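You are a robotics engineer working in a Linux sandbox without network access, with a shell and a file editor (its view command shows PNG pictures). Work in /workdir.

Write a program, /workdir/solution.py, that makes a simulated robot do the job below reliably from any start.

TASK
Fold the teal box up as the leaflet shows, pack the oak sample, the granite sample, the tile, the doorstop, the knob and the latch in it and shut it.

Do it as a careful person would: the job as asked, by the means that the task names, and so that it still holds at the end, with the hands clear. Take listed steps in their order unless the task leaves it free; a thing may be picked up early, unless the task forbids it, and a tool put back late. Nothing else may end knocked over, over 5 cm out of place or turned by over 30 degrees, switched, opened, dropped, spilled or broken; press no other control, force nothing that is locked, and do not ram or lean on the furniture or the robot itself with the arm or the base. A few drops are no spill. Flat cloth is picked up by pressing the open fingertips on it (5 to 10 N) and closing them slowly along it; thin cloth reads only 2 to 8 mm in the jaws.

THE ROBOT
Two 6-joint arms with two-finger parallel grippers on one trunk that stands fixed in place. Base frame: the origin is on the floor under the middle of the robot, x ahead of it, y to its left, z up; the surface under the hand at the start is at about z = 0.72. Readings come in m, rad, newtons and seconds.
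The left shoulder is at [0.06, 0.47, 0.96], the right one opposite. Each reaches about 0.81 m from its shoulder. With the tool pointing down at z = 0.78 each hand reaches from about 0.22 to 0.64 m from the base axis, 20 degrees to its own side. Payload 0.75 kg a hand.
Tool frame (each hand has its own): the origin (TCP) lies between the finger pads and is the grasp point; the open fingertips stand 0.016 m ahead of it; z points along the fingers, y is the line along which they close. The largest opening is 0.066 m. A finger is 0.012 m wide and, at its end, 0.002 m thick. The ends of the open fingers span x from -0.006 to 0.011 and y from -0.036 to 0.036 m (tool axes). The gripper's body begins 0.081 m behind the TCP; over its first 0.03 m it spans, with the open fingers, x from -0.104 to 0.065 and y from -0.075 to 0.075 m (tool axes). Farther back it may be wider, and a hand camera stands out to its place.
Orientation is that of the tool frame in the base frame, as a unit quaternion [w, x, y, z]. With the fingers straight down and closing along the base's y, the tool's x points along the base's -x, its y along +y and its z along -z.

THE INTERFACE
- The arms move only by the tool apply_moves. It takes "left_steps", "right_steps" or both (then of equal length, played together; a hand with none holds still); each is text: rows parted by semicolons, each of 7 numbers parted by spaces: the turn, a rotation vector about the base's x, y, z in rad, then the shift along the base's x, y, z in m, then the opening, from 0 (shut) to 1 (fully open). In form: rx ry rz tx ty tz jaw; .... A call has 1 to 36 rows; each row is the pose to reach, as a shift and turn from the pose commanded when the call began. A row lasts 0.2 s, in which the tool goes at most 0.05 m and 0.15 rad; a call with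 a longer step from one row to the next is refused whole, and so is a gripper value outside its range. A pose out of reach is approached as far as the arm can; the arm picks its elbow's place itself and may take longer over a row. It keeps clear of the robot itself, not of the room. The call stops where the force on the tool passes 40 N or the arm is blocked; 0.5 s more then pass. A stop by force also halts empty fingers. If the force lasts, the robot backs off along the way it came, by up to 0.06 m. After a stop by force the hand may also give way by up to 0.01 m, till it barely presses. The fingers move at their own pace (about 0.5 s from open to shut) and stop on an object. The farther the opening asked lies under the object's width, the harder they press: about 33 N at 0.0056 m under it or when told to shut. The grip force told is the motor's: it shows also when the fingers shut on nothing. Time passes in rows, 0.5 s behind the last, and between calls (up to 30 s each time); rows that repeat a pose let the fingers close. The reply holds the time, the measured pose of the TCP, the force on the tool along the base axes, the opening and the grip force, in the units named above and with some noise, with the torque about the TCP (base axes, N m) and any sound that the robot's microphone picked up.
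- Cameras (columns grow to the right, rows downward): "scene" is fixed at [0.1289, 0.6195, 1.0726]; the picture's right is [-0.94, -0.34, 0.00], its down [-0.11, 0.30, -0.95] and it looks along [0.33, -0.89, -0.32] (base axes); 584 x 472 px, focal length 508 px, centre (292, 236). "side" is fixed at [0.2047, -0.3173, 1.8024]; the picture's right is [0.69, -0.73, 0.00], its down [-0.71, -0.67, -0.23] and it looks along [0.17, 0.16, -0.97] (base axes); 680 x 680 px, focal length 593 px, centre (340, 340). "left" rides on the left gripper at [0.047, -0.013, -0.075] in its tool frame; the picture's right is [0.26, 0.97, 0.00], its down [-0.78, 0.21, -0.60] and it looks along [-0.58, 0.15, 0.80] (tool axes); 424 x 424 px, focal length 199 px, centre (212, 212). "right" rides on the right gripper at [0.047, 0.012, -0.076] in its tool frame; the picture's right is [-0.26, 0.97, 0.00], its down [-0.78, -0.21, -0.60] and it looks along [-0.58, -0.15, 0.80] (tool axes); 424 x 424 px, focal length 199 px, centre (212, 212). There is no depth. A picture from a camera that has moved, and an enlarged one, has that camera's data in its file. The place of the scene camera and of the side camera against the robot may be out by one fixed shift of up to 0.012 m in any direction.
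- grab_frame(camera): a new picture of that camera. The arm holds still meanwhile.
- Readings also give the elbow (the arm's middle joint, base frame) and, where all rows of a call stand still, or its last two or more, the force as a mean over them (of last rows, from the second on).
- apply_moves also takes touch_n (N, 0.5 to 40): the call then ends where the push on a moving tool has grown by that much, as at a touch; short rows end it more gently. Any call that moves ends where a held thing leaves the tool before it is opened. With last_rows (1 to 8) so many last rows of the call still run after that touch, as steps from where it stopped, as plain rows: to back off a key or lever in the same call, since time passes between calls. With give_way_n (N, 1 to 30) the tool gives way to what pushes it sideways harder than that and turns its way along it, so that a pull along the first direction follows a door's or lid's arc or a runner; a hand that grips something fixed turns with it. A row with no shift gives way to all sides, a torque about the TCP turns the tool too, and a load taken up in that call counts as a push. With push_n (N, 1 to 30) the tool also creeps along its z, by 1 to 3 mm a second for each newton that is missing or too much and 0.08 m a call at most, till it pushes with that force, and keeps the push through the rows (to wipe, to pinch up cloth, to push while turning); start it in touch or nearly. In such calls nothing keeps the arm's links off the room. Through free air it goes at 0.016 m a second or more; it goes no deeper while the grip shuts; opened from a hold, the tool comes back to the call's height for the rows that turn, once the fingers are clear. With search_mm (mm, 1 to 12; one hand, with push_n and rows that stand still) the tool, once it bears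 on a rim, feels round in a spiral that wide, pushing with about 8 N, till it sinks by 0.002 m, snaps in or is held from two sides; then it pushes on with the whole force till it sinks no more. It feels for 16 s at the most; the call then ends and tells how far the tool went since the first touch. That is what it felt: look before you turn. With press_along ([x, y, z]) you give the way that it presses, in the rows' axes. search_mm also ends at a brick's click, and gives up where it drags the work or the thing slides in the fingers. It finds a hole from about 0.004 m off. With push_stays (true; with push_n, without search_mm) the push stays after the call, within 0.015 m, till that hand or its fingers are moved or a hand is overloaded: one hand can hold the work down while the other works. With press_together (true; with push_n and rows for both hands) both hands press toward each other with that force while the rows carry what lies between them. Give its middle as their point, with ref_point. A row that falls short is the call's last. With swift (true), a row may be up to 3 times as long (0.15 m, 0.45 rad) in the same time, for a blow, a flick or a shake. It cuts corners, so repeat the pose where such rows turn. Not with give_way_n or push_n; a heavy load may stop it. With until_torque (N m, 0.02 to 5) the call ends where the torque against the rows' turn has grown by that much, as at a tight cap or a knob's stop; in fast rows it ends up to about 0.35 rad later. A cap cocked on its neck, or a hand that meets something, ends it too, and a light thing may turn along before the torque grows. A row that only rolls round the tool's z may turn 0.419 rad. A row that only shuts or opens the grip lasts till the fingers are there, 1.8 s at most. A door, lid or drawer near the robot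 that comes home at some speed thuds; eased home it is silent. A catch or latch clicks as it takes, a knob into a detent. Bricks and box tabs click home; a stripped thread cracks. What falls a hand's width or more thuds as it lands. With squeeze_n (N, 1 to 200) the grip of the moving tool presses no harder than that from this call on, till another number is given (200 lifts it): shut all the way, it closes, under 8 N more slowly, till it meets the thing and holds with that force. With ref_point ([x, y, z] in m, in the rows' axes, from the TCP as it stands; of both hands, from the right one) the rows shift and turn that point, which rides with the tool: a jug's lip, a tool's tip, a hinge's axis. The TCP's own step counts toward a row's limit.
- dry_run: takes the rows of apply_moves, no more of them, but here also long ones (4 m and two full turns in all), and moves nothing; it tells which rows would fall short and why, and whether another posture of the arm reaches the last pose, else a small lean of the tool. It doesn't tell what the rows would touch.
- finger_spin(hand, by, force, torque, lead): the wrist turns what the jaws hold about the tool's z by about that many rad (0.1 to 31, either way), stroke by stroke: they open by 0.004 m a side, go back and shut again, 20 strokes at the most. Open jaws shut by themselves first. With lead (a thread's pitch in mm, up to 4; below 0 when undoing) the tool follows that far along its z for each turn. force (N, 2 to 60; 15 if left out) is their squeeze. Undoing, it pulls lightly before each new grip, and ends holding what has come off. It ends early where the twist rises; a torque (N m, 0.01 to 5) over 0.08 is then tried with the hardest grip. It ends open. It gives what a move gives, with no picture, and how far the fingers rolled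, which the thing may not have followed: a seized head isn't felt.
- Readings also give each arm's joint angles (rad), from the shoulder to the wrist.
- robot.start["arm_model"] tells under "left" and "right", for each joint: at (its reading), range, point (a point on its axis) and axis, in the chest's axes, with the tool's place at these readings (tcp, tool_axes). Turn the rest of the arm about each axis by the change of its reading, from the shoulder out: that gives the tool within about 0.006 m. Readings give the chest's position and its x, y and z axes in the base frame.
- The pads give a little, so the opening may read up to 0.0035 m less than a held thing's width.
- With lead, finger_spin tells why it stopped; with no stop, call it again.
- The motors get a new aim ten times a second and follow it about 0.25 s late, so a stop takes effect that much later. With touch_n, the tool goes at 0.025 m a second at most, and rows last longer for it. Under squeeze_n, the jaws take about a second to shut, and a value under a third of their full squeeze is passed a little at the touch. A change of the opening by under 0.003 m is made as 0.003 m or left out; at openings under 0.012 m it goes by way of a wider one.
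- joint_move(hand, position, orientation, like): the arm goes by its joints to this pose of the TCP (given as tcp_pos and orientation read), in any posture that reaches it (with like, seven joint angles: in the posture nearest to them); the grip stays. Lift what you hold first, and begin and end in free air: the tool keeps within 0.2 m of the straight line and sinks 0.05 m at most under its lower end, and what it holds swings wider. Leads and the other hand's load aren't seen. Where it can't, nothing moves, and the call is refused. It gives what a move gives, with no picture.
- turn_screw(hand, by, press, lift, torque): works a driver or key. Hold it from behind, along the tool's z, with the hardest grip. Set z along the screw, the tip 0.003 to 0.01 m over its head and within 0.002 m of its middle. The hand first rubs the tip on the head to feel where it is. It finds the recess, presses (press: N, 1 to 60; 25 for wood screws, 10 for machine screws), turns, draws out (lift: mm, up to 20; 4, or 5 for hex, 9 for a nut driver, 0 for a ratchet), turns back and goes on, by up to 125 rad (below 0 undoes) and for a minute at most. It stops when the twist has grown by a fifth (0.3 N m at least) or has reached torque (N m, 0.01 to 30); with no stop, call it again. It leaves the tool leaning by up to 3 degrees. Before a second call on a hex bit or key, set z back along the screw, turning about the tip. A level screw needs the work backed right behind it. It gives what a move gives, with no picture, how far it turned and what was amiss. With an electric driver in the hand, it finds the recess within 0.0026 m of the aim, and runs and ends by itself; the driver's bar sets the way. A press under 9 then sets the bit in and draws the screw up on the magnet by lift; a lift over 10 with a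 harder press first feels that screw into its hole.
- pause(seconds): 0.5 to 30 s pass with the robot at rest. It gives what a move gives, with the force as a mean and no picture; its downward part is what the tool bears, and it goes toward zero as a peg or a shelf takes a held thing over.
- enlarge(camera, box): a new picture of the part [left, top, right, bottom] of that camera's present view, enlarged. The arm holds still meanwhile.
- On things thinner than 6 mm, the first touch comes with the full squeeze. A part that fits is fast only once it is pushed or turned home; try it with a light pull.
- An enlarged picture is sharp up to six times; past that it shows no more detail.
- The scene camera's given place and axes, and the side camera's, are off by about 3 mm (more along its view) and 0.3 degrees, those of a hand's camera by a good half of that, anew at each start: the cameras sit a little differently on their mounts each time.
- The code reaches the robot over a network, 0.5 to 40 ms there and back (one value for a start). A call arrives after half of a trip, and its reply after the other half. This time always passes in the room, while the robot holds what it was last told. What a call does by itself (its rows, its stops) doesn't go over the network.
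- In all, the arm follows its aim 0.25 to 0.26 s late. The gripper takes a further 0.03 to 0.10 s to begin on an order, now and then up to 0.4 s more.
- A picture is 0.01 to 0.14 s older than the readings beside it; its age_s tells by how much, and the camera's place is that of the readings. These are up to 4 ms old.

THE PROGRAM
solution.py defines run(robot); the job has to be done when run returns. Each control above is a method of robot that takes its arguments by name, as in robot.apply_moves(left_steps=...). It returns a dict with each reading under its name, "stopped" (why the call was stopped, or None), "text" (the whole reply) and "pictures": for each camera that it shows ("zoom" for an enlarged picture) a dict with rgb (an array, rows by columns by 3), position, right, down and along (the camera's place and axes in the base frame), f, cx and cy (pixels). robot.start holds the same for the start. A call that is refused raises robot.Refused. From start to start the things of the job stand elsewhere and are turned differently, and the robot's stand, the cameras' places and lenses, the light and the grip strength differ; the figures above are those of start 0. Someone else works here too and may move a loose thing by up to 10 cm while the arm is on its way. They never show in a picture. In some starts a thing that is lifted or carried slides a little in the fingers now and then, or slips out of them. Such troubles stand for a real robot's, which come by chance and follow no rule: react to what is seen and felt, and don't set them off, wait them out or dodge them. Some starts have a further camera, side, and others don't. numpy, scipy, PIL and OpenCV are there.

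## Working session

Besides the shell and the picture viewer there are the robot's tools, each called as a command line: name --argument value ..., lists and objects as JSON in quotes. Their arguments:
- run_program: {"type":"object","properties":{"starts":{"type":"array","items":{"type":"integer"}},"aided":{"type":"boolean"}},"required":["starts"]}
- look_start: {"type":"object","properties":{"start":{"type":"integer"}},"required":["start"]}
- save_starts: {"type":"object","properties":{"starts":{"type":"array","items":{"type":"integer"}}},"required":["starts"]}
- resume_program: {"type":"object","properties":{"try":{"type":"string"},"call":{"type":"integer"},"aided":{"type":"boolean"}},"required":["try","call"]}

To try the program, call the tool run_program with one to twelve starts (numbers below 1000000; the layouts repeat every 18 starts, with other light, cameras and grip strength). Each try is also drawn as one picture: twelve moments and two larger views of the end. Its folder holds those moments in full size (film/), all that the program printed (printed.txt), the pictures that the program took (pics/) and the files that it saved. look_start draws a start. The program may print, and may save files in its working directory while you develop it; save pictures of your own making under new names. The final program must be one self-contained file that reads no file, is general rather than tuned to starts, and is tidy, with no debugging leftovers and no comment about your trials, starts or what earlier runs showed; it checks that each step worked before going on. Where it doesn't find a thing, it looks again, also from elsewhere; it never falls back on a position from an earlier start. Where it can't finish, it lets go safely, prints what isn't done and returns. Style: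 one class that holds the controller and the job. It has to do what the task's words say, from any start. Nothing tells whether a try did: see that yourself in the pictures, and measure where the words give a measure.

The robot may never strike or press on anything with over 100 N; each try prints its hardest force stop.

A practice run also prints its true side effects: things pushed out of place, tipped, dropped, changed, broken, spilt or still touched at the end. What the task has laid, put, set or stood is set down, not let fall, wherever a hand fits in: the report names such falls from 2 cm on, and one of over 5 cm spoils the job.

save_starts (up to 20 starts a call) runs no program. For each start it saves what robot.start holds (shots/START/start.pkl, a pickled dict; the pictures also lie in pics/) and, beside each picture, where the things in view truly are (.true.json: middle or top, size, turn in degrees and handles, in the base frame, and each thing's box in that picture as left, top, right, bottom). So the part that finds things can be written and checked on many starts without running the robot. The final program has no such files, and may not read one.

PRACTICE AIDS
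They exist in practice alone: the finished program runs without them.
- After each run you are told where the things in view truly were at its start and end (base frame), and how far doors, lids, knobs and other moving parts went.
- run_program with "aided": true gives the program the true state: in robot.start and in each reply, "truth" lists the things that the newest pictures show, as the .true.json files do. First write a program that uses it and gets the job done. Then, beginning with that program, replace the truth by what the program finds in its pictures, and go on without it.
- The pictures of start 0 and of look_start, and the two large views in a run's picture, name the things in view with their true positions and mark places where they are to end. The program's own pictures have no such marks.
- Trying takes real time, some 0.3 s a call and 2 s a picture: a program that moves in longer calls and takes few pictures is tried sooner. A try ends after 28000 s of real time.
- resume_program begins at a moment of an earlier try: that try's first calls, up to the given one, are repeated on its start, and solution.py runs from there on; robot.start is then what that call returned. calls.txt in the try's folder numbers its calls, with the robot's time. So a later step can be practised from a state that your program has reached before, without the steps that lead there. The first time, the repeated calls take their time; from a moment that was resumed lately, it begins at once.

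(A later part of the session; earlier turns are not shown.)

View /tmp/a.png

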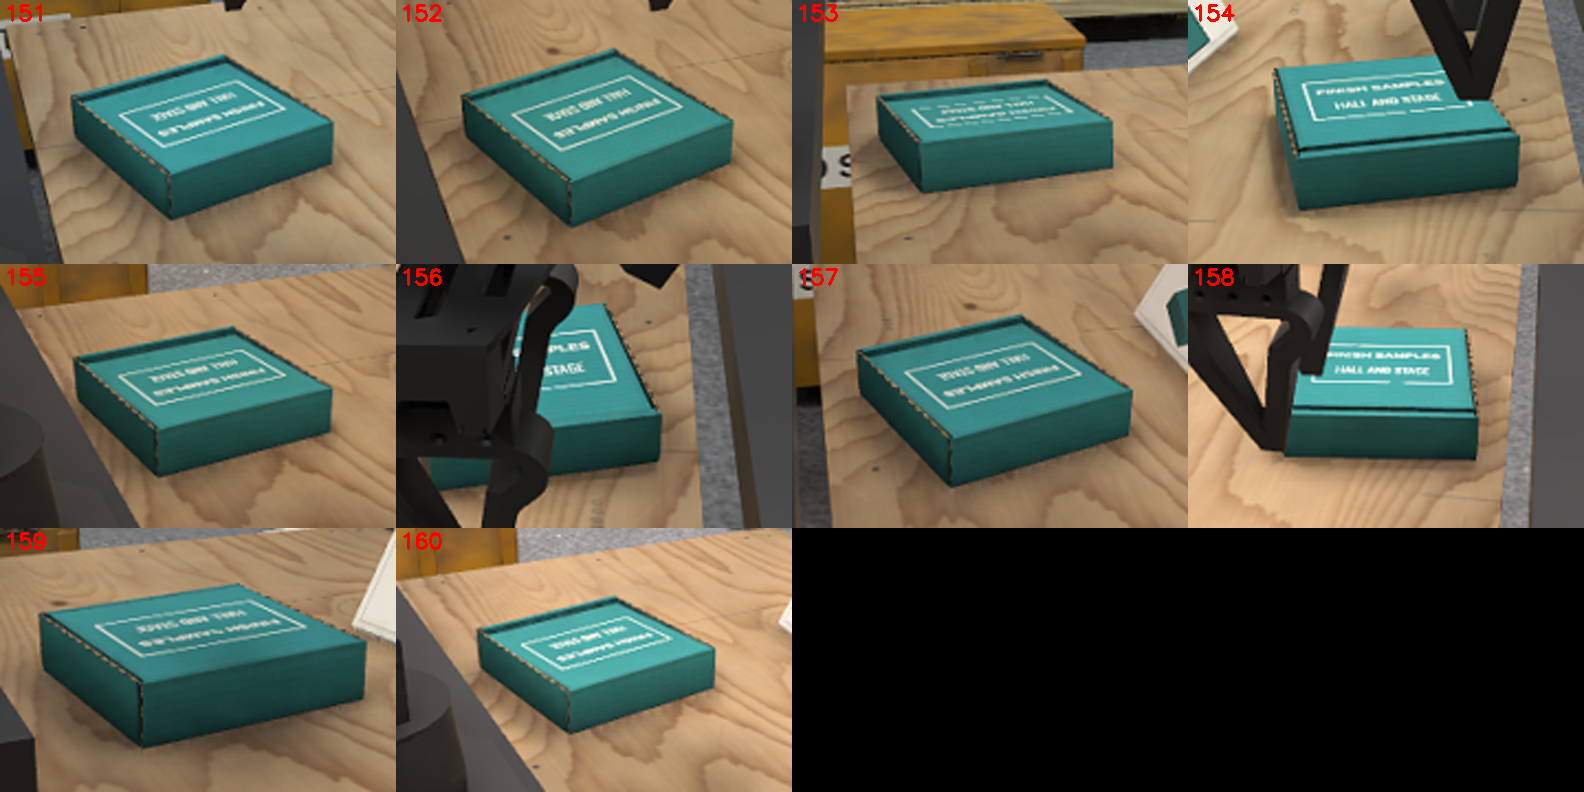

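View /workdir/runs/102_start156/film.png

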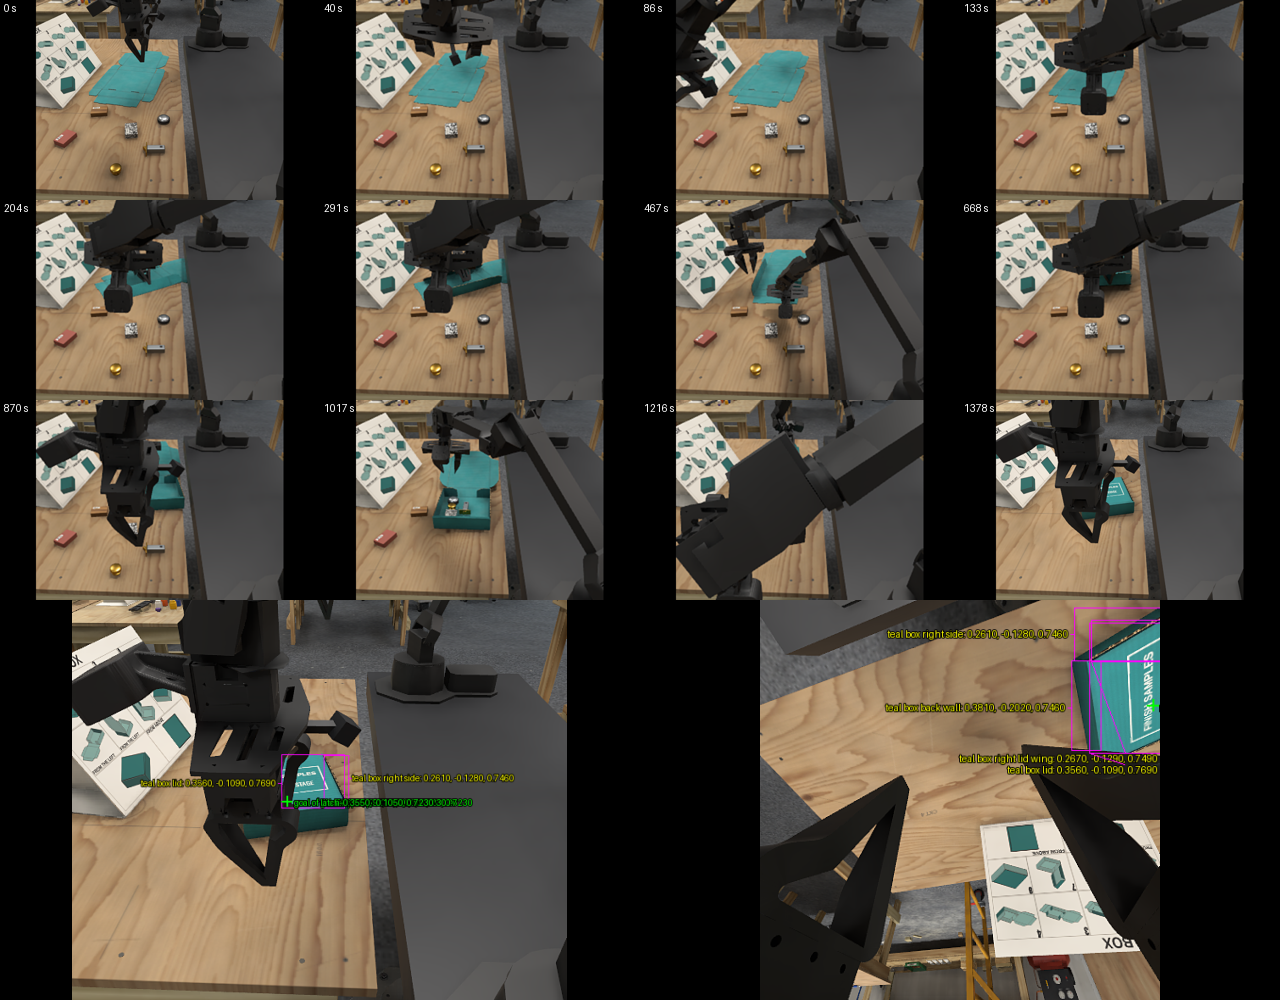

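```bash
cd /workdir && sed -n 420,900p solution.py
```

```text
    keep = seen & (outline | inside & lined)
    return SimpleNamespace(panel=EDGES.panel[keep], points=points[keep], pixels=pixels[keep], normals=normals[keep],
                           outline=outline[keep], scale=scale[keep])


def edge_offsets(view, edges, reach):
    """How many pixels outward from each expected edge the teal does end, and where that could be told."""
    steps = np.arange(-reach - 2.5, reach + 2.6, 0.5)
    lines = edges.pixels[:, None] + steps[:, None] * edges.normals[:, None]
    tint, teal, shows = (pick(image, lines) for image in (view.tint, view.teal, view.shows))
    fall = (teal[:, 2:-8] - teal[:, 7:-3]) * (shows[:, 2:-8] > 0.5)
    fall *= np.where(edges.outline[:, None], shows[:, 10:] < -0.5, np.abs(shows[:, 10:]) + (reach < 9) > 0.5)
    best = (np.minimum(fall, 0.3) * (1 + 0.2 * fall) * np.exp(-0.5 * (steps[5:-5] / reach) ** 2)).argmax(1)
    rows = np.arange(len(best))
    weights = np.maximum(-np.diff(tint[rows[:, None], best[:, None] + np.arange(11)]), 0) ** 2 + 1e-9
    return steps[best] + (weights * np.arange(0.25, 5, 0.5)).sum(1) / weights.sum(1), fall[rows, best] > 0.08


def screws(axes, points):
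    return np.c_[axes, np.cross(points, axes)]


def joint_screws(hand, q):
    return screws(joint_rates(hand, q)[:, 3:], chain(hand, q)[:6, :3, 3])


def slopes(view, points, normals):
    """How fast the pictures of points move along these normals under a screw motion."""
    x, y, z = apply(inverse(view.camera), points).T
    rates = np.c_[normals, -(normals[:, 0] * x + normals[:, 1] * y) / z] * (view.f / z)[:, None] @ view.camera[:3, :3].T
    return np.c_[np.cross(points, rates), rates]


# What is fitted: the box's place, its bends, and the errors of both arms.
PLACE, BENDS = slice(0, 3), slice(3, 3 + len(NAMES))
ERRORS = {hand: slice(BENDS.stop + 12 * i, BENDS.stop + 12 * i + 12) for i, hand in enumerate(HANDS)}


def state_frames(state):
    return panel_frames(state[PLACE], dict(zip(NAMES, state[BENDS])))


def fit(views, start, prior, spread, reaches):
    """Fit the state to the teal edges in the views; also gives how many edge points agree with it."""
    state = start.copy()
    for reach in reaches:
        frames = state_frames(state)
        hinges = frames @ np.array([panel.hinge for panel in PANELS.values()])
        moves = np.r_[np.eye(6)[3:5], np.radians(screws(np.r_[[(0, 0, 1)], -hinges[:, :3, 1]],
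                                                        np.r_[frames[:1, :3, 3], hinges[:, :3, 3]]))]
        rows, offsets = [np.zeros((0, len(state)))], [np.zeros(0)]
        for view in views:
            errors = ERRORS[view.hand]
            set_camera(view, state[errors])
            edges = teal_edges(view, frames, inside=reach < 9)
            if len(edges.points) == 0:
                continue
            offset, told = edge_offsets(view, edges, reach)
            rates, axes = slopes(view, edges.points, edges.normals), view.camera[:3, :3].T
            row = np.zeros((len(offset), len(state)))
            row[:, :BENDS.stop] = rates @ moves.T
            row[:, BENDS] *= CARRIES[edges.panel]
            row[:, errors] = -rates @ np.r_[joint_screws(view.hand, view.q + state[errors][:6]),
                                            np.c_[np.zeros((3, 3)), axes], screws(axes, view.camera[:3, 3])].T
            rows.append(row[told])
            offsets.append(offset[told])
        rows, offsets = np.concatenate(rows) * spread, np.concatenate(offsets)
        drift, step = (state - prior) / spread, np.zeros(len(state))
        for _ in range(5):
            weights = 1 / (1 + ((offsets - rows @ step) / (0.3 * reach)) ** 2) / (1 + 0.3 * reach) ** 2
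            step = np.linalg.solve(rows.T * weights @ rows + np.eye(len(state)), rows.T @ (weights * offsets) - drift)
        state += step * spread
    for view in views:
        set_camera(view, state[ERRORS[view.hand]])
    return state, offsets - rows @ step


TABLE_GRID = grid_of(range(-450, 451, 15), range(-750, 451, 15), [0])


def search_place(views, bends, around, ranges, steps):
    """The place, on a grid round a guess, at which the box covers the most teal and the least wood."""
    places = around + grid_of(*(np.arange(-r, r + 1, s) for r, s in zip(ranges, steps)))
    scores = -np.linalg.norm((places - around) / ranges, axis=1)
    for view in views:
        eye = apply(inverse(on_table(around)), view.camera[:3, 3])
        reach = pierce(np.array(list(folded(bends).values())), eye, TABLE_GRID - eye).min(0)
        met = np.isfinite(reach)
        points = eye + reach[met, None] * (TABLE_GRID[met] - eye)
        merit = cv2.GaussianBlur(view.shows, (0, 0), 2)
        for part in np.array_split(np.arange(len(places)), len(places) // 500 + 1):
            scores[part] += pick(merit, project(view, apply(on_table(places[part]), points))).sum(1)
    return places[scores.argmax()]


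def spreads(place, bends, arms):
    """Expected errors of a state; `arms` gives those of the joints and of the cameras' mounts."""
    return np.maximum(np.r_[place, np.broadcast_to(bends, len(NAMES)), arms, arms], 1e-6)


UNKNOWN_ARM = np.r_[[0.02] * 6, 2.0, 2.0, 3.5, [0.003] * 3]
KNOWN_ARM = np.r_[[0.0015] * 3, [0.003] * 3, [0.0] * 6]
# Fingertips' x, sideways distance and height, and how the hand leans ahead and inward.
CALIBRATION_SPOTS = ((340, 220, 330, 0, 0), (440, 100, 220, -0.5, 0.5), (300, 30, 200, 0.6, 0), (450, 330, 200, 0, -0.6),
                     (290, 380, 200, 0.6, 0.3), (400, 150, 130, 0, 0.7), (330, 0, 150, -0.3, -0.6), (470, 200, 260, -0.8, 0))
FINGER_CORNERS = np.array([(6.5, -33.0, 0.0), (6.5, 33.0, 0.0)])


def usual_grey(views):
    """What stays dark in all of a hand's pictures is its own fingers."""
    return np.percentile([view.image.sum(2) for view in views], 70, axis=0).astype(np.float32)


def finger_mask(grey):
    dark = cv2.morphologyEx((grey < 0.5 * np.median(grey[:100])).astype(np.uint8), cv2.MORPH_OPEN, np.ones((3, 3)))
    dark[:130] = 0
    return cv2.dilate(dark, np.ones((3, 3))) > 0


def mount_shift(view, grey):
    """How far a hand camera sits from where it is said to, told by the corners of the open fingertips."""
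    corners = apply(inverse(view.mount), FINGER_CORNERS)
    rows, offsets = [], []
    window = grid_of(np.arange(-18, 18, 0.25), np.arange(-18, 18, 0.25))
    for corner, inward in zip(corners, (1, -1)):
        pixels = view.centre + view.f * corner[:2] / corner[2] + window
        levels = pick(grey, pixels[None])[0]
        dark = levels < np.percentile(levels, [3, 70]).mean()
        found = pixels[dark][(pixels[dark] @ vec(inward * 0.7 - 0.25 * np.sign(view.mount[1, 3]), -1)).argmax()]
        across = np.c_[np.eye(2), -(found - view.centre) / view.f]
        rows.append(across)
        offsets.append(across @ corner)
    found, misfit = np.linalg.lstsq(np.concatenate(rows), np.concatenate(offsets))[:2]
    return found, np.sqrt(misfit[0])


def agreement(views, frames, slack=3):
    """Of the outline's points that can be judged, the share with teal inside and wood outside; and their number."""
    sides = [np.zeros((0, 2))]
    for view in views:
        edges = teal_edges(view, frames, inside=False)
        if len(edges.points):
            reaches = np.maximum(2 * edges.scale, slack)[:, None] * (-1, 1)
            sides.append(pick(view.shows, edges.pixels[:, None] + reaches[..., None] * edges.normals[:, None]))
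    sides = np.concatenate(sides)
    judged = sides[np.all(np.abs(sides) > 0.6, axis=1)]
    return ((judged[:, 0] > judged[:, 1] + 1).sum() + 1) / (len(judged) + 1), len(judged)


def merit(views, frames):
    """How well panels at these frames explain the views, by the teal that they cover and by their edges."""
    total = 0.0
    for view in views:
        total += PROBE_STEP ** 2 * view.probed @ np.isfinite(pierce(frames, view.camera[:3, 3], view.probes).min(0))
        edges = teal_edges(view, frames)
        if len(edges.points):
            lines = edges.pixels[:, None] + np.arange(-2, 5)[:, None] * edges.normals[:, None]
            teal, shows = pick(view.teal, lines), pick(view.shows, lines)
            fall = np.clip((teal[:, :2].max(1) - teal[:, 2:5].min(1)) / 0.14, 0, 1) * (teal[:, 0] > 0.1)
            total += 30 * (edges.scale * (np.abs(shows[:, 6]) > 0.6)) @ (fall - 0.4)
    return total


PROBE_STEP = 4


def probe(view, place):
    """Choose the pixels by which `merit` judges a view."""
    pixels = grid_of(*(range(2, size, PROBE_STEP) for size in view.teal.shape[::-1]))
    shows = pick(view.shows, pixels[None])[0]
    x, y, _ = apply(inverse(on_table(place)), on_level(view, pixels)).T
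    keep = (np.abs(shows) > 0.5) & (np.abs(x) < 300) & (y > -620) & (y < 330)
    view.probes, view.probed = sight(view, pixels[keep]), shows[keep]


def scan(views, state, name, toll):
    """Set one bend to the angle that explains the views best, if that gains more merit than the toll."""
    index = BENDS.start + NAMES.index(name)
    angles = np.r_[state[index], np.arange(0, 105, 4.0)]
    trials = np.tile(state, (len(angles), 1))
    trials[:, index] = angles
    scores = [merit(views, state_frames(trial)) for trial in trials] - 0.5 * np.abs(angles - state[index])
    scores[0] += toll
    return trials[scores.argmax()]


def match(views, guess, loose, ranges, suspects=()):
    """Find the box near a guessed state, whose loose bends may be quite wrong; suspects change on strong evidence."""
    for view in views:
        set_camera(view, guess[ERRORS[view.hand]])
    state, bends = guess.copy(), np.array([20.0 if name in loose else 1.5 for name in NAMES])
    spread = spreads((30, 30, 10), bends * (np.arange(len(NAMES)) > 0), KNOWN_ARM)
    spread[ERRORS[views[0].hand]] /= 3
    state[PLACE] = search_place(views, dict(zip(NAMES, guess[BENDS])), guess[PLACE], ranges, np.divide(ranges, 6))
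    prior = state.copy()
    state = fit(views, state, prior, spread, (14, 10, 6, 4))[0]
    for view in views:
        probe(view, state[PLACE])
    fitted = state
    for name in NAMES:
        if name in loose or name in suspects:
            state = scan(views, state, name, 0 if name in loose else 300)
    spread[state != fitted] = 20
    prior[BENDS] = np.where(spread > 5, state, prior)[BENDS]
    state = fit(views, state, prior, spread, (5, 3, 2, 2))[0]
    return SimpleNamespace(state=state, merit=merit(views, state_frames(state)),
                           agreement=agreement(views, state_frames(state))[0])


def make_out(views, earlier, expected):
    """The box's state after a step that should have given these bends, but may have failed or pushed it away."""
    guess = earlier.copy()
    guess[BENDS] = [expected.get(name, bend) for name, bend in zip(NAMES, earlier[BENDS])]
    found, unbent = (match(views, start, expected, (42, 42, 12)) for start in (guess, earlier))
    if unbent.merit > found.merit + 130:
        found = unbent
    for start in (guess, earlier):
        if found.agreement < 0.85:
            found = max(found, match(views, start, expected, (150, 150, 42)), key=lambda result: result.merit)
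    if found.agreement < 0.92:
        other = match(views, np.r_[found.state[:BENDS.stop], guess[BENDS.stop:]], expected, (24, 24, 6), NAMES[1:])
        if other.agreement > found.agreement + 0.05:
            found = other
    front, rim = (BENDS.start + NAMES.index(name) for name in ('front', 'rim'))
    if 'rim' in expected and found.state[rim] < -4:  # a rim bent inward on a lower wall looks much the same
        mirrored = np.r_[found.state[:BENDS.stop], guess[BENDS.stop:]]
        mirrored[[front, rim]] += vec(1, -2) * mirrored[rim]
        found = max(found, match(views, mirrored, expected, (12, 12, 3)), key=lambda result: result.merit)
    return found


# ---------------------------------------------------------------- seeing the things and the leaflet
GREY, RED, YELLOW, RUDDY, WHITE, EDGY = range(6)
MAP_STEP = 1.5


def colours(view):
    """How grey, red, yellow, ruddy, white and edgy each pixel is, judged against the wood of the table."""
    logs = np.log(view.image + 8)
    wood = np.median(logs[view.shows < 0], axis=0) if (view.shows < 0).sum() > 2000 else np.log((200, 162, 120))
    red, green, blue = np.moveaxis(logs - wood, -1, 0)
    u, v = red - green, green - blue
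    grey = np.clip((-1.5 * u - 2.2 * v - 0.35) / 0.3, 0, 1) * (u > -0.5)
    slope = np.linalg.norm(np.gradient(logs, axis=(0, 1)), axis=0).max(2)
    yellow = (v - 1.45 * u - 0.2) / 0.25 * (v > 0)
    filled = cv2.morphologyEx(yellow, cv2.MORPH_CLOSE, cv2.getStructuringElement(cv2.MORPH_ELLIPSE, (21, 21)))
    yellow = np.where(green > 0.1, filled, yellow)  # brass is white where it gleams
    layers = [grey, (u - 0.75 * v - 0.15) / 0.2, yellow, (u - 0.6 * v - 0.01) / 0.06,
              grey * np.clip((green + 0.25) / 0.2, 0, 1)]
    return [(np.clip(layer, 0, 1) * (view.shows <= 0)).astype(np.float32) for layer in layers] \
        + [np.clip(slope / 0.06, 0, 1).astype(np.float32)]


def patch(layer, weight, length, width, middle=(0, 0), round_=False, margin=9.0):
    """Points that should have a colour, and points round them that should not: x, y, layer, weight."""
    points = grid_of(*(np.arange(-60, 61, 3.0),) * 2)
    beyond = np.linalg.norm(points, axis=1) - length / 2 if round_ else (np.abs(points) - (length / 2, width / 2)).max(1)
    parts = ((points[beyond < -0.5], weight), (points[(beyond > 0.5) & (beyond < margin)], -weight))
    return np.concatenate([np.c_[part + middle, np.tile((layer, share / len(part)), (len(part), 1))] for part, share in parts])


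def contour(weight, outline):
    points = along_outline(outline, 3, EDGY)
    return np.c_[points, np.full(len(points), weight / len(points))]


# What each thing looks like from above, and at which height that is best seen. A good match scores about one.
LABEL = (26, 10, (11.5, -13))
LOOKS = {'tile': (14, np.r_[patch(RED, 1.2, 60, 42), patch(RED, -0.1, *LABEL, margin=4)]),
         'granite sample': (9, patch(GREY, 1, 60, 42)),
         'doorstop': (9, patch(GREY, 1.1, 44, 44, round_=True)),
         'latch': (9, np.r_[patch(GREY, 0.9, 54, 18, (-7, 0)), patch(YELLOW, 0.35, 8, 44, (23, 0))]),
         'knob': (14, patch(YELLOW, 1.35, 32, 32, round_=True)),
         'oak sample': (18, np.r_[patch(WHITE, 0.5, *LABEL, margin=6), patch(RUDDY, 0.4, 60, 42), patch(RED, -0.8, 60, 42),
                                  contour(0.35, oblong(60, 42))])}
LIKE_ENOUGH = 0.6


def colour_map(views, low, high, height):
    """The views' colours on a level over the table; what is grey and runs out of a view is left out of it."""
    cells = np.stack(np.meshgrid(*(np.arange(a, b, MAP_STEP) for a, b in zip(low, high)), TABLE + height), -1)[:, :, 0]
    total, weights = np.zeros((6, *cells.shape[:2]), np.float32), np.full(cells.shape[:2], 1e-9, np.float32)
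    for view in views:
        pixels = project(view, cells)
        layers = np.array([pick(layer, pixels) for layer in view.colours])
        known = pick(view.known, pixels)
        down = view.camera[:3, 3] - cells
        known *= (down[..., 2] / np.linalg.norm(down, axis=-1)) ** 6
        total += layers * known
        weights += known
    return total / np.maximum(weights, 0.05)


def prepare(view, fingers):
    view.colours, view.fingers = colours(view), fingers
    other = (view.colours[GREY] + view.colours[YELLOW] > 0.5) | fingers
    other = cv2.morphologyEx(other.astype(np.uint8), cv2.MORPH_OPEN, np.ones((3, 3)))
    labels = cv2.connectedComponents(np.pad(other, 1, constant_values=1))[1][1:-1, 1:-1]
    view.known = cv2.erode((labels != 1).astype(np.float32), np.ones((5, 5)), borderValue=0)
    return view


def likeness(layers, low, look, places):
    scores = np.zeros(len(places))
    for layer in np.unique(look[:, 2]).astype(int):
        part = look[look[:, 2] == layer]
        for rows in np.array_split(np.arange(len(places)), len(places) // 4000 + 1):
            points = apply(on_table(places[rows]), part[:, :3] * (1, 1, 0))
            scores[rows] += pick(layers[layer], (points[..., :2] - low) / MAP_STEP) @ part[:, 3]
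    return scores


def best_match(name, layers, low, others, table):
    """Likeness and place of what looks most like a thing, beside the others that have been found."""
    look = LOOKS[name][1]
    marks = cv2.blur(layers[int(look[0, 2])], (7, 7))[::4, ::4]
    seeds = np.argwhere(marks > 0.45)[:, ::-1] * 4 * MAP_STEP + low
    seeds = seeds[within(table, seeds) > -15]
    for other, place in others.items():
        local = apply(inverse(on_table(place)), np.insert(seeds, 2, 0, 1))[:, :2]
        seeds = seeds[np.abs(local / KINDS[other].outline.max(0)).max(1) > 1]
    if len(seeds) == 0:
        return 0.0, vec(0, 0, 0)
    turns = [0] if KINDS[name].round else range(0, 360, 15)
    middle = look[(look[:, 2] == look[0, 2]) & (look[:, 3] > 0)][:, :2].mean(0)
    places = np.concatenate([np.c_[seeds - turn('z', yaw)[:2, :2] @ middle, [yaw] * len(seeds)] for yaw in turns])
    for step in (2.0, 0.7):
        place = places[likeness(layers, low, look, places).argmax()]
        places = place + step * grid_of(range(-4, 5), range(-4, 5), range(-8, 9, 2) if len(turns) > 1 else [0])
    scores = likeness(layers, low, look, places)
    return scores.max(), places[scores > scores.max() - 0.01].mean(0)


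def find_things(views, names, table, low, high):
    """Places of those of these things that are seen within a part of the table; the best matches are taken first."""
    maps = {height: colour_map(views, low, high, height) for height in {LOOKS[name][0] for name in names}}
    found = {}
    for _ in names:
        matches = {name: best_match(name, maps[LOOKS[name][0]], low, found, table) for name in names if name not in found}
        name = max(matches, key=lambda name: matches[name][0])
        if matches[name][0] < LIKE_ENOUGH:
            break
        found[name] = matches[name][1]
    return found


def find_leaflet(views):
    """Frame of the middle of the leaflet's foot, and how well the pictures bear it out."""
    sheet = grid_of(range(8, 130, 30), range(-195, 196, 26))
    beside = np.r_[grid_of([-10, -25], range(-195, 196, 13)), grid_of([8, 38, 68], [-245, -235, -225, 225, 235, 245])]
    points = np.r_[sheet, beside]
    points = np.c_[points, np.maximum(points[:, 0], 0) / 0.73]
    weights = np.r_[np.ones(len(sheet)), -np.ones(len(beside))] / len(sheet)
    places = grid_of(range(450, 800, 15), range(-500, 400, 25), range(-30, 31, 6))
    for step in (1.0, 0.3, None):
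        scores = 0
        for view in views:
            merit = view.colours[WHITE] - 0.5 * (view.shows < 0)
            scores = scores + pick(merit, project(view, apply(on_table(places), points))) @ weights
        place = places[scores.argmax()]
        if step:
            places = place + step * grid_of(range(-15, 16, 5), range(-32, 33, 8), range(-6, 7, 2))
    return place, scores.max()


# Which hand looks at which point of the table, in one round of a search after the other.
SEARCH_SPOTS = ((('left', 300, 150), ('left', 450, 150), ('left', 600, 150)),
                (('left', 370, 280), ('left', 530, 280), ('right', 300, -120), ('right', 450, -120), ('right', 600, -120)),
                (('left', 230, 100), ('left', 370, 20), ('left', 530, 20), ('left', 680, 200), ('right', 520, -330)))
TABLE_CORNER, TABLE_STEP = vec(0, -1000), 5


def table_map(views):
    """For each spot of the table's level, how far it lies within the table's edge."""
    cells = np.stack(np.meshgrid(np.arange(0, 1000, TABLE_STEP), np.arange(-1000, 700, TABLE_STEP), TABLE), -1)[:, :, 0]
    votes = 0
    for view in views:
        top = np.where(view.fingers, 0, np.where((view.shows != 0) & (view.colours[YELLOW] < 0.3), 1, -1.5))
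        down = view.camera[:3, 3] - cells
        votes = votes + pick(top.astype(np.float32), project(view, cells)) * (down[..., 2] / np.linalg.norm(down, axis=-1)) ** 2
    mask = cv2.morphologyEx((votes > 0.15).astype(np.uint8), cv2.MORPH_OPEN, np.ones((9, 9)))
    parts = cv2.findContours(mask, cv2.RETR_EXTERNAL, cv2.CHAIN_APPROX_SIMPLE)[0]
    outline = np.concatenate([part for part in parts if cv2.contourArea(part) > 0.2 * max(map(cv2.contourArea, parts))])
    mask = cv2.fillConvexPoly(np.zeros_like(mask), cv2.convexHull(outline), 1)
    return TABLE_STEP * (cv2.distanceTransform(mask, cv2.DIST_L2, 5) - cv2.distanceTransform(1 - mask, cv2.DIST_L2, 5))


def within(table, points):
    cells = np.clip((points[..., :2] - TABLE_CORNER) / TABLE_STEP, 0, vec(*table.shape[::-1]) - 1).astype(int)
    return table[cells[..., 1], cells[..., 0]]


class Slip(Exception):
    """A step went otherwise than it should; it can be tried again."""


class OutOfReach(Slip):
    """A hand did not get to where it should."""


class Stuck(Exception):
    """The job cannot go on."""


class BoxPacker:
    """Folds the mailer box, packs it and shuts it, going by what the cameras on the hands see."""

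    # ------------------------------------------------------------ driving the arms
    def __init__(self, robot):
        self.robot = robot
        self.arms = {hand: SimpleNamespace(errors=np.zeros(12), offset=np.zeros(6), way=np.zeros(6), trim=np.zeros((2, 6)),
                                           push=np.zeros(3), roll=ROLLS[0], jaw=OPEN) for hand in HANDS}
        self.place = vec(0, 0, 0)
        self.bends = dict.fromkeys(PANELS, 0.0)
        self.leaflet = on_table((NEAREST_LEAFLET, 0, 0)) @ np.diag((1, 9, 1, 1))
        self.table = None
        self.things = {}
        self.packed = {}
        self.tries = collections.Counter()
        self.attempt = 0
        self.clicks = 0
        self.squared = False
        self.doubts = []
        self.handling = False
        self.read(robot.start)
        for hand in HANDS:
            self.lose_track(hand)

    @property
    def box(self):
        return on_table(self.place)

    @property
    def locked(self):
        return self.clicks >= 2 and self.bends['front'] > 75

    def height(self, **bends):
        return max(rim_points({**self.bends, **bends})[:, 2].max(), 25)

    def read(self, reply):
        self.clicks += sum(line.count('click') for line in reply.get('text', '').splitlines() if line.startswith('heard'))
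        for hand, arm in self.arms.items():
            if hand + '_tcp_pos' in reply:
                arm.q = np.delete(reply[hand + '_joint angles'], 2) * JOINT_SIGN[hand]
                arm.width, arm.force = reply[hand + '_width'] * 1000, reply[hand + '_force']
        return reply

    def hand(self, hand):
        """Where a hand is, in the base frame."""
        return forward(hand, self.arms[hand].q + self.arms[hand].offset)

    def aim(self, hand):
        return forward(hand, self.arms[hand].want + self.arms[hand].offset)

    def lose_track(self, hand):
        """After a stop, an arm's command is only known to lie near its reading."""
        arm = self.arms[hand]
        arm.command, arm.want = forward(hand, arm.q) @ inverse(TIPS), arm.q
        arm.push, arm.lost = np.zeros(3), True

    def reset(self, hand, q):
        """Go by the joints to a posture, so that the command is known again."""
        arm, tcp = self.arms[hand], forward(hand, q) @ inverse(TIPS)
        before = arm.q
        reply = self.read(self.robot.joint_move(
            hand=hand, position=list(tcp[:3, 3] / 1000), like=list(np.insert(q * JOINT_SIGN[hand], 2, 0)),
            orientation=list(np.roll(Rotation.from_matrix(tcp[:3, :3]).as_quat(), 1))))
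        self.lose_track(hand)
        if reply['stopped']:
            raise Slip(reply['stopped'])
        arm.command, arm.way, arm.lost = tcp, np.sign(arm.q - before), False

    def lead(self, hand, q):
        """How far the command has to lead the joints, against their friction and the wanted push."""
        arm, frames, rates = self.arms[hand], chain(hand, q), joint_rates(hand, q)
        points, tips, along = frames[:6, :3, 3], frames[6, :3, 3], frames[6, :3, 2]
        weight = 1.2 * points[2] + 0.9 * (tips - 215 * along) + 1.1 * (tips - 125 * along) - 3.2 * points[1]
        load = -np.cross(rates[1, 3:], weight)[2] / 1040
        rising = vec(2.2, -4.5 * load, 1, 3.5, 3, 3) / 1000 + arm.trim[0]
        falling = vec(-2.2, -29.5 * load, -13, -2.5, -5, -4) / 1000 + arm.trim[1]
        return (rising * (1 + arm.way) + falling * (1 - arm.way)) / 2 + rates[:, :3] @ arm.push / JOINT_STIFFNESS
```

```bash
cd /workdir && sed -n 900,1330p solution.py
```

```text
        return (rising * (1 + arm.way) + falling * (1 - arm.way)) / 2 + rates[:, :3] @ arm.push / JOINT_STIFFNESS

    def command(self, hand, q):
        arm = self.arms[hand]
        arm.way = np.clip(arm.way + (q - arm.want) / 0.0007, -1, 1)
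        arm.want = q
        return forward(hand, q + self.lead(hand, q)) @ inverse(TIPS)

    def send(self, hand, commands, **options):
        """Play commanded frames of the TCP; tells whether one of them was out of reach."""
        arm, rows, short = self.arms[hand], [], False
        last = arm.command
        for command in commands:
            distance, angle = gap(last, command)
            count = int(max(distance / 48, angle / 8.2)) + 1
            rows += [blend(last, command, (i + 1) / count) for i in range(count)]
            last = command
        for i in range(0, len(rows), 36):
            text = '; '.join(' '.join('%.5f' % value for value in (
                *turn_between(arm.command, row), *(row - arm.command)[:3, 3] / 1000, arm.jaw / OPEN))
                for row in rows[i:i + 36])
            reply = self.read(self.robot.apply_moves(**{hand + '_steps': text}, **options))
            arm.command = rows[i:i + 36][-1]
            short |= 'out of reach' in reply['text']
            if reply['stopped']:
                for either in HANDS:
                    self.lose_track(either)
                raise Slip(reply['stopped'])
        arm.lost |= short
        return short

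    def move(self, hand, path, step=30.0, twist=6.0, push=None, settle=False, frame=None):
        """Take a hand through frames given in the box's frame; `push` is the force to end with."""
        arm = self.arms[hand]
        last, goals = self.aim(hand), []
        for goal in (self.box if frame is None else frame) @ np.reshape(path, (-1, 4, 4)) @ arm.roll:
            distance, angle = gap(last, goal)
            count = int(max(distance / step, angle / twist)) + 1
            goals += [blend(last, goal, (i + 1) / count) for i in range(count)]
            last = goal
        pushes = [arm.push] * len(goals)
        if push is not None:
            push = self.box[:3, :3] @ (vec(0, 0, -push) if np.isscalar(push) else vec(*push))
            goals += goals[-1:] * (3 - len(goals))
            pushes = np.linspace(arm.push, push, len(goals) + 1)[1:]
        commands = []
        for goal, arm.push in zip(goals, pushes):
            q = follow(hand, goal, arm.want + arm.offset) - arm.offset
            for between in np.linspace(arm.want, q, int(np.abs(q - arm.want).max() / 0.18) + 2)[1:]:
                commands.append(self.command(hand, between))
        if self.send(hand, commands) and gap(self.hand(hand), self.aim(hand))[0] > 10:
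            self.lose_track(hand)
            raise OutOfReach('a pose was out of reach')
        if settle:
            self.settle(hand)

    def settle(self, hand):
        """Work off what is left between a free hand and its aim."""
        arm = self.arms[hand]
        for tries in range(3):
            distance, angle = gap(self.hand(hand), self.aim(hand))
            if distance < 1.2 and angle < 0.8 or tries == 2 and distance < 3:
                return
            if distance > 18 or distance > 7 and arm.force @ (self.hand(hand) - self.aim(hand))[:3, 3] > 14 * distance:
                raise Slip('the %s hand met something on its way' % hand)
            error = arm.want - arm.q
            large = np.abs(error) > vec(1, 0.8, 1, 2.5, 2, 4) / 1000
            gain = np.where(error * arm.way > 0, 0.9, 0.5)
            arm.trim[(arm.way < 0) * 1, np.arange(6)] += np.clip(error, -0.008, 0.008) * large * gain
            arm.trim = np.clip(arm.trim, -0.012, 0.012)
            arm.way = np.where(large, np.sign(error), arm.way)
            self.send(hand, [self.command(hand, arm.want)])

    def press(self, hand, frame, newtons):
        """Press a hand down at a frame, till about this force is felt."""
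        push = newtons / 4
        for _ in range(3):
            self.move(hand, frame, push=push)
            missing = newtons - self.arms[hand].force[2]
            if missing < 3:
                return
            push = min(push + 0.8 * missing, 30)

    def jaws(self, hand, width, squeeze=200):
        arm = self.arms[hand]
        arm.jaw = min(width, OPEN)
        self.send(hand, [arm.command], squeeze_n=squeeze)
        return arm.width

    def grip(self, hand, least, most, squeeze=200):
        """Shut the jaws on something that should be this thick."""
        if not least < self.jaws(hand, 0, squeeze) < most:
            raise Slip('the %s hand holds %.1f mm' % (hand, self.arms[hand].width))

    def wait(self, seconds):
        self.read(self.robot.pause(seconds=seconds))

    def glide(self, hand, postures):
        if len(postures):
            self.send(hand, [self.command(hand, q - self.arms[hand].offset) for q in postures])

    def rise(self, hand, height):
        arm = self.arms[hand]
        arm.push = np.zeros(3)
        self.glide(hand, lift(hand, arm.want + arm.offset, height)[1:])

    def travel(self, hand, goal):
        """By the joints to a posture in the air, in an arc that is high enough to pass the box and the leaflet."""
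        arm = self.arms[hand]
        if arm.lost:
            self.lose_track(hand)
            with contextlib.suppress(self.robot.Refused):
                self.reset(hand, arm.q - vec(0, 0.03, 0, 0, 0, 0))
        start = arm.want + arm.offset
        shares = np.linspace(0, 1, int(np.abs(goal - start).max() / 0.13) + 2)
        for arc in (0, 0.08, 0.16, 0.28, 0.4):
            path = start + np.outer(shares, goal - start)
            path[:, 1] -= arc * np.minimum(2 * np.sin(np.pi * shares), 1)
            points = apply(np.array([forward(hand, q) for q in path]), np.r_[HAND_HULL, [(0, 0, 10)]])
            margins = np.minimum(points[..., 2] - TABLE - self.height(), self.clearance(points)).min(1)
            if np.all(margins > np.minimum(np.interp(shares, (0, 1), margins[[0, -1]]) - 4, 25)):
                break
        self.glide(hand, path[1:])
        if arm.lost or np.abs(arm.q - arm.want).max() > 0.4:
            self.reset(hand, arm.want)

    def choose_posture(self, hand, path, rolls):
        """The roll of the hand and the posture to begin a path in: roomy all along, and near the present one."""
        paths = np.array([path @ roll for roll in rolls])
        rooms, firsts = self.rooms(hand, paths), backward(hand, paths[:, 0])
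        if rooms.max() < -8:
            raise Slip('there is no room for the %s hand' % hand)
        scores = np.minimum(rooms, 18) - np.abs(firsts - self.arms[hand].q).sum(-1)
        wrist, roll = np.unravel_index(scores.argmax(), scores.shape)
        return rolls[roll], firsts[wrist, roll]

    def approach(self, hand, path, width, frame=None, rolls=ROLLS, height=None):
        """Bring a hand from above to the first frame of a path."""
        arm, height = self.arms[hand], height or self.height() + 45
        roll, posture = self.choose_posture(hand, (self.box if frame is None else frame) @ np.array(path), rolls)
        self.rise(hand, height)
        arm.roll, arm.jaw = roll, min(width, OPEN)
        descent = lift(hand, posture, height)[::-1]
        self.travel(hand, descent[0])
        self.glide(hand, descent[1:])

    def park(self, hand):
        spot = shift(300, 420 if hand == 'left' else -420, 1020)
        if gap(self.hand(hand), spot)[0] > 20:
            self.approach(hand, [spot @ DOWN], OPEN, BASE)

    def let_go(self):
        """Loosen both hands from whatever they touch and draw them back; one that holds the box down goes last."""
        for hand, arm in sorted(self.arms.items(), key=lambda item: -item[1].width):
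            for _ in range(3):
                try:
                    if self.hand(hand)[2, 3] < TABLE + 260:
                        if arm.jaw < 0.9 * arm.width - 0.7:
                            self.jaws(hand, arm.width + 16)
                        away = shift(z=10) @ self.aim(hand) @ shift(z=-45)
                        if self.room(hand, away[None], ROLLS[:1]) > -5:
                            self.move(hand, away @ arm.roll, push=0, frame=BASE)
                        self.rise(hand, self.height() + 60)
                    break
                except Slip:
                    continue

    # ------------------------------------------------------------ finding room
    def clearance(self, points):
        """Distance of points from the leaflet, which leans back from its foot."""
        ahead, aside, height = np.moveaxis(apply(inverse(self.leaflet), points), -1, 0)
        return np.maximum(0.8 * (0.73 * height - ahead), np.maximum(np.abs(aside) - 215, height - 270))

    def rooms(self, hand, paths):
        """Least margin of paths (..., n, 4, 4) to the joints' limits, the robot's plate, the leaflet and the table.

        The first axis tells which way the wrist is bent. A nearly straight wrist rolls fast and feels false forces."""
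        q = np.unwrap(backward(hand, paths), axis=-2) - self.arms[hand].offset
        joints = np.minimum(q - JOINT_LOW, JOINT_HIGH - q) * vec(100, 250, 80, 150, 100, 150)
        joints[..., 3::2] *= np.minimum(np.abs(q[..., 4:5]), 0.7)
        joints[..., 4] = np.minimum(joints[..., 4], 55 * np.abs(q[..., 4]) + 1)
        swing = np.abs(np.diff(q[..., 3], prepend=q[..., :1, 3])).max(-1)
        points = apply(paths, HAND_HULL)
        around = np.minimum(self.clearance(points), points[..., 2] - TABLE + 5).min((-1, -2))
        rooms = np.minimum(np.minimum(joints.min((-1, -2)), 25 * (2 - swing)), around)
        near = (rooms > -15) & (points[..., 0].min((-1, -2)) < PLATE_FRONT + 45)
        x, _, z = np.moveaxis(apply(forward(hand, q[near]), OPEN_HULL), -1, 0)  # the robot goes by its own readings
        rooms[near] = np.minimum(rooms[near], np.maximum(x - PLATE_FRONT, z - PLATE_TOP).min((-1, -2)) + 4)
        return rooms

    def room(self, hand, paths, rolls=ROLLS):
        return np.max([self.rooms(hand, paths @ roll) for roll in rolls], (0, 1))

    def in_tray(self, place):
        return np.abs(apply(inverse(self.box), vec(*place[:2], TABLE))[:2]).max() < 96

    def gaps_to(self, places, points):
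        """How far the low parts of the box, at these places, stay from points of the table (last axis)."""
        rim = rim_points(self.bends)
        local = apply(inverse(on_table(places)), np.insert(points, 2, TABLE, 1))[..., :2]
        apart = cKDTree(rim[rim[:, 2] < 35, :2]).query(local, distance_upper_bound=220)[0]
        return np.where(np.abs(local).max(-1) < 100, 0, apart)

    def box_room(self, places, support=(), berth=0.0):
        """Least margin of the box at these places to what is around it, beyond a berth for the things.

        The floor and the panels named need the table under them."""
        frames = on_table(places)
        points = apply(frames, rim_points(self.bends))
        room = np.minimum(self.clearance(points), np.where(points[..., 2] > TABLE + 30, points[..., 0] - PLATE_FRONT, 99)).min(-1)
        for name, place in self.things.items():
            if not self.in_tray(place):
                room = np.minimum(room, self.gaps_to(places, place[None, :2])[:, 0] - KINDS[name].radius - berth)
        corners = np.concatenate([PANELS[name].outline for name in ('floor', *support)])
        return np.minimum(room, within(self.table, apply(frames, np.insert(corners, 2, 0, 1))).min(-1) + 15)

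    def room_for(self, places, needs, support=(), berth=0.0):
        """Least margin at each place of the box, for these (hand, path) needs."""
        room = self.box_room(places, support, berth)
        for hand, path in needs:
            good = room > -15
            room[good] = np.minimum(room[good], self.room(hand, on_table(places[good])[:, None] @ np.array(path)))
        return room

    def handles(self):
        """Grips on the side walls to slide the box by: the wall, the hand's angle, and the place along the wall.

        The hand leans outward, so that it leaves a wall at the outer end of its play, clear of the lid's wings."""
        raised = self.bends['back'] + self.bends['lid']
        sides = sorted((side for side in SIDES if self.bends[side] > RAISED), key=lambda side: self.bends[side] < 60)
        keys = [(side, np.clip(self.bends[side], 65, 82), ahead * PANELS[side].hinge[1, 1])
                for side in sides for ahead in (0, -45, 45) if raised < 78 + ahead / 2]
        return {key: facing(PANELS[key[0]].hinge, key[1], HANDLE, key[2]) for key in keys}

    @contextlib.contextmanager
    def holding_side(self, key, onward):
        """The right hand has a side wall by one of its handles meanwhile."""
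        side, angle, along = key
        handle = self.handles()[key]
        self.watch()
        self.take_flap(side, angle, 49, HANDLE, onward, along)
        yield
        self.jaws('right', 22)
        self.move('right', handle @ shift(z=-50))
        self.survey({side: max(self.bends[side], 32)})

    def routes(self, place):
        """Ways for the box to a place: straight, or with one part of the change made first or last."""
        for first in ((0.5, 0.5, 0.5), (1, 0, 0), (0, 1, 0), (1, 1, 0), (0, 0, 1), (1, 0, 1), (0, 1, 1)):
            corners = (self.place, self.place + (place - self.place) * first, place)
            yield np.concatenate([np.linspace(a, b, int(np.abs((b - a) * (1, 1, 3)).max() / 20) + 2)
                                  for a, b in zip(corners, corners[1:])])

    def plan_slide(self, needs, support, handles, berth=0.0):
        """The route and the handle that give these needs the most room; no route if the box stands well enough."""
        plan = SimpleNamespace(route=None, room=self.room_for(self.place[None], needs, support, berth)[0])
        if plan.room > 8.5 or not handles:
            return plan
        places = grid_of(range(270, 561, 10), range(-680, 61, 20), range(-56, 57, 8))
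        rooms = np.concatenate([self.room_for(part, needs, support, berth) for part in np.array_split(places, 8)])
        scores = np.minimum(rooms, 28) - np.linalg.norm((places - self.place) * (1, 1, 3), axis=1) / 80
        best = plan.room + (5 if plan.room > 0 else 3)
        for i in np.argsort(-scores)[:60]:
            for route in self.routes(places[i]):
                if scores[i] <= best:
                    return plan
                passing = self.box_room(route, (), berth)
                score = scores[i] + 3 * min(passing.min() - min(passing[0], 6) + 1, 0)
                for key, handle in handles.items() if score > best else ():
                    path = on_table(route) @ handle
                    path = np.r_[path[:1] @ shift(z=-50), path, path[-1:] @ shift(z=-50)]
                    room = self.room('right', path)
                    carried = min(score, 3 * room)
                    if carried > best and room > -4:
                        best, plan = carried, SimpleNamespace(route=route, room=rooms[i] + carried - scores[i], key=key,
                                                              handle=handle, path=inverse(self.box) @ path[1:-1])
        return plan

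    def slide(self, plan):
        """Slide the box along a route, by the handle that the right hand holds."""
        route = plan.route + np.linspace(self.place - plan.route[0], 0, len(plan.route))
        frames = on_table(route) @ plan.handle
        step, twist = (10, 3) if self.packed else (21, 7)
        try:
            self.move('right', shift(z=1) @ frames, step=step, twist=twist, frame=BASE)
            self.place = route[-1]
        except OutOfReach:
            self.place = route[max(np.argmin([gap(frame, self.hand('right'))[0] for frame in frames]) - 1, 0)]
        self.move('right', plan.handle)

    def make_room(self, needs, support=(), clearing=True, berth=0.0):
        """Slide the box to where the hands can do what comes next; things that lie in its way are set aside."""
        for _ in range(2):
            plan = self.plan_slide(needs, support, self.handles(), berth)
            if plan.room < 6 and self.things and clearing:
                free = self.plan_slide(needs, support, self.handles(), berth=-np.inf)
                if free.route is not None and free.room > plan.room + 4:
                    self.clear_way(free.route)
                    plan = self.plan_slide(needs, support, self.handles())
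            if plan.route is None:
                return
            with self.holding_side(plan.key, plan.path):
                self.slide(plan)
            if self.room_for(self.place[None], needs, support)[0] > 1:
                return

    # ------------------------------------------------------------ looking
    def state(self):
        return np.r_[self.place, [self.bends[name] for name in NAMES], self.arms['left'].errors, self.arms['right'].errors]

    def adopt(self, state):
        self.place, self.bends = state[PLACE], dict(zip(NAMES, np.clip(state[BENDS], -10, 102)))
        if self.bends['front'] > 75:  # the front wall stays upright only when it is rolled in
            self.bends.update(LOCKED, **{'front ear+': 90.0, 'front ear-': 90.0})

    def view(self, hand, part=None):
        """A picture by a hand's camera, or an enlarged one of a part of its view."""
        reply = self.robot.grab_frame(camera=hand) if part is None else self.robot.enlarge(camera=hand, box=part)
        view = make_view(self.read(reply)['pictures'][hand if part is None else 'zoom'], hand, self.arms[hand].q)
        set_camera(view, self.arms[hand].errors)
        return view

    def close_up(self, hand):
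        """An enlarged picture of the part of a hand's view that holds the box."""
        arm = self.arms[hand]
        lens = SimpleNamespace(hand=hand, q=arm.q, **arm.lens)
        set_camera(lens, arm.errors)
        pixels = project(lens, apply(self.box, rim_points(self.bends)))
        size = min(arm.fingers.shape)
        half = np.clip(np.ptp(pixels, axis=0).max() / 2 + 25, 40, size / 2)
        middle = np.clip((pixels.min(0) + pixels.max(0)) / 2, half, size - half)
        return self.view(hand, [int(value) for value in (*middle - half, *middle + half)])

    def point_at(self, hand, tips, target, across, rolls=ROLLS):
        """Hold an open hand at `tips`, pointing at a target; its jaws lie along the heading `across`."""
        along = (target - tips) / np.linalg.norm(target - tips)
        side = np.cross(turn('z', across)[:3, 0], along)
        side /= np.linalg.norm(side)
        frame = shift(*tips)
        frame[:3, :3] = np.c_[side, np.cross(along, side), along]
        if self.room(hand, frame[None], rolls) < 3:
            return False
        distance, angle = gap(self.hand(hand), frame @ self.arms[hand].roll)
        if distance > 30 or angle > 6 or self.arms[hand].width < OPEN - 2:
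            self.approach(hand, [frame], OPEN, BASE, rolls)
        return True

    def watch(self, aside=0.0):
        """Hold the left hand well away on its own side, looking at the box."""
        target = apply(self.box, vec(0, -220 if self.locked else -80, 20))
        for x, rolls in ((340 + aside, ROLLS[1:]), (380, ROLLS[1:]), (420, ROLLS)):
            if self.point_at('left', vec(x, max(self.place[1] + 430, 180), TABLE + 310), target, 0, rolls):
                return
        self.park('left')

    def overlook(self, hand, target, aside=0.0):
        """Hold a hand high over a point of the table, or as near there as it gets."""
        out = target[:2] + (aside - 30, 0) - SHOULDER[hand][:2]
        across = self.place[2] + (105 if hand == 'right' else 75)  # the cameras sit 15 degrees askew
        for reach in (460, 420, 380, 340):
            tips = SHOULDER[hand][:2] + out * min(1, reach / np.linalg.norm(out))
            if self.point_at(hand, vec(max(tips[0], 270), tips[1], TABLE + 330), vec(*target[:2], TABLE), across):
                return

    def survey(self, expected=None):
        """Look at the box with both hands, from elsewhere too if need be; the bends named may have changed so."""
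        loose = expected or {}
        for aside, enough in ((0, 0.85), (90, 0.83), (-60, 0.76)):
            for hand in HANDS:
                self.rise(hand, max(self.height(), self.height(**loose)) + 45)
            self.watch(aside)
            self.overlook('right', apply(self.box, vec(0, -50, 0)), aside)
            found = make_out([self.view('right'), self.view('left') if aside else self.close_up('left')], self.state(), loose)
            if found.agreement > enough:
                return self.adopt(found.state)
        raise Stuck('the box is not to be made out')

    def place_from(self, hand):
        """The box's place as one hand sees it from afar."""
        return match([self.close_up(hand)], self.state(), ('lid',), (24, 24, 6)).state[PLACE]

    def check_box(self, hand, held=0.0):
        """The state as one hand sees it from just over the work, past a thing of radius `held` that it holds."""
        view, guess, tips = self.view(hand), self.state(), self.hand(hand)[:3, 3]
        size = 1.3 * held * view.f / np.linalg.norm(tips - view.camera[:3, 3])
        cv2.circle(view.shows, project(view, tips).astype(int), int(size), 0, -1)
        spread = spreads((1.5, 1.5, 0.4), [name != 'floor' for name in NAMES], np.zeros(12))
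        state = fit([view], guess, guess, spread, (8, 5, 3, 2, 2))[0]
        (fine, _), (rough, count) = (agreement([view], state_frames(state), slack) for slack in (3, 15))
        if max(fine, rough) < (0.65 if count > 15 else 0.25):
            self.doubt(hand, 'box')
        return state

    def doubt(self, hand, name):
        """Call for a new look at everything; where that has led the hand back to the same view, the view is a poor one."""
        tips = self.hand(hand)[:3, 3]
        if all(np.linalg.norm(tips - spot) > 12 for spot in self.doubts):
            self.doubts.append(tips)
            raise Slip('the %s is not where it was' % name)

    def glance(self, hand):
        self.adopt(self.check_box(hand))

    def spot(self, hand, name):
        """Find a thing again in one hand's view; its turn is given nearest to the one known."""
        def seek():
            view = prepare(self.view(hand), self.arms[hand].fingers)
            return find_things([view], [name], self.table, known[:2] - 62, known[:2] + 62)

        known, near = self.things[name], self.aim(hand)
        found, farther = seek(), shift(z=25) @ near @ shift(-25, 0, -35)
        if not found and self.room(hand, farther[None], ROLLS[:1]) > 0:  # a finger may hide a part of it
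            self.move(hand, farther, frame=BASE)
            found = seek()
            self.move(hand, near, frame=BASE)
        if not found:
            self.doubt(hand, name)
        place, kind = found.get(name, known), KINDS[name]
        while abs(place[2] - known[2]) > 90:
            place[:2] += 2 * kind.hold * turn('z', place[2])[:2, 0]
            place[2] -= np.copysign(180, place[2] - known[2])
        if kind.round:
            place[2] = known[2]
        self.things[name] = place
        return place

    def calibrate(self, hand):
        """Learn an arm's errors from pictures of the flat blank, taken in many postures."""
        arm, views = self.arms[hand], []
        side = 1 if hand == 'left' else -1
        outline = apply(self.box, rim_points(self.bends))
```

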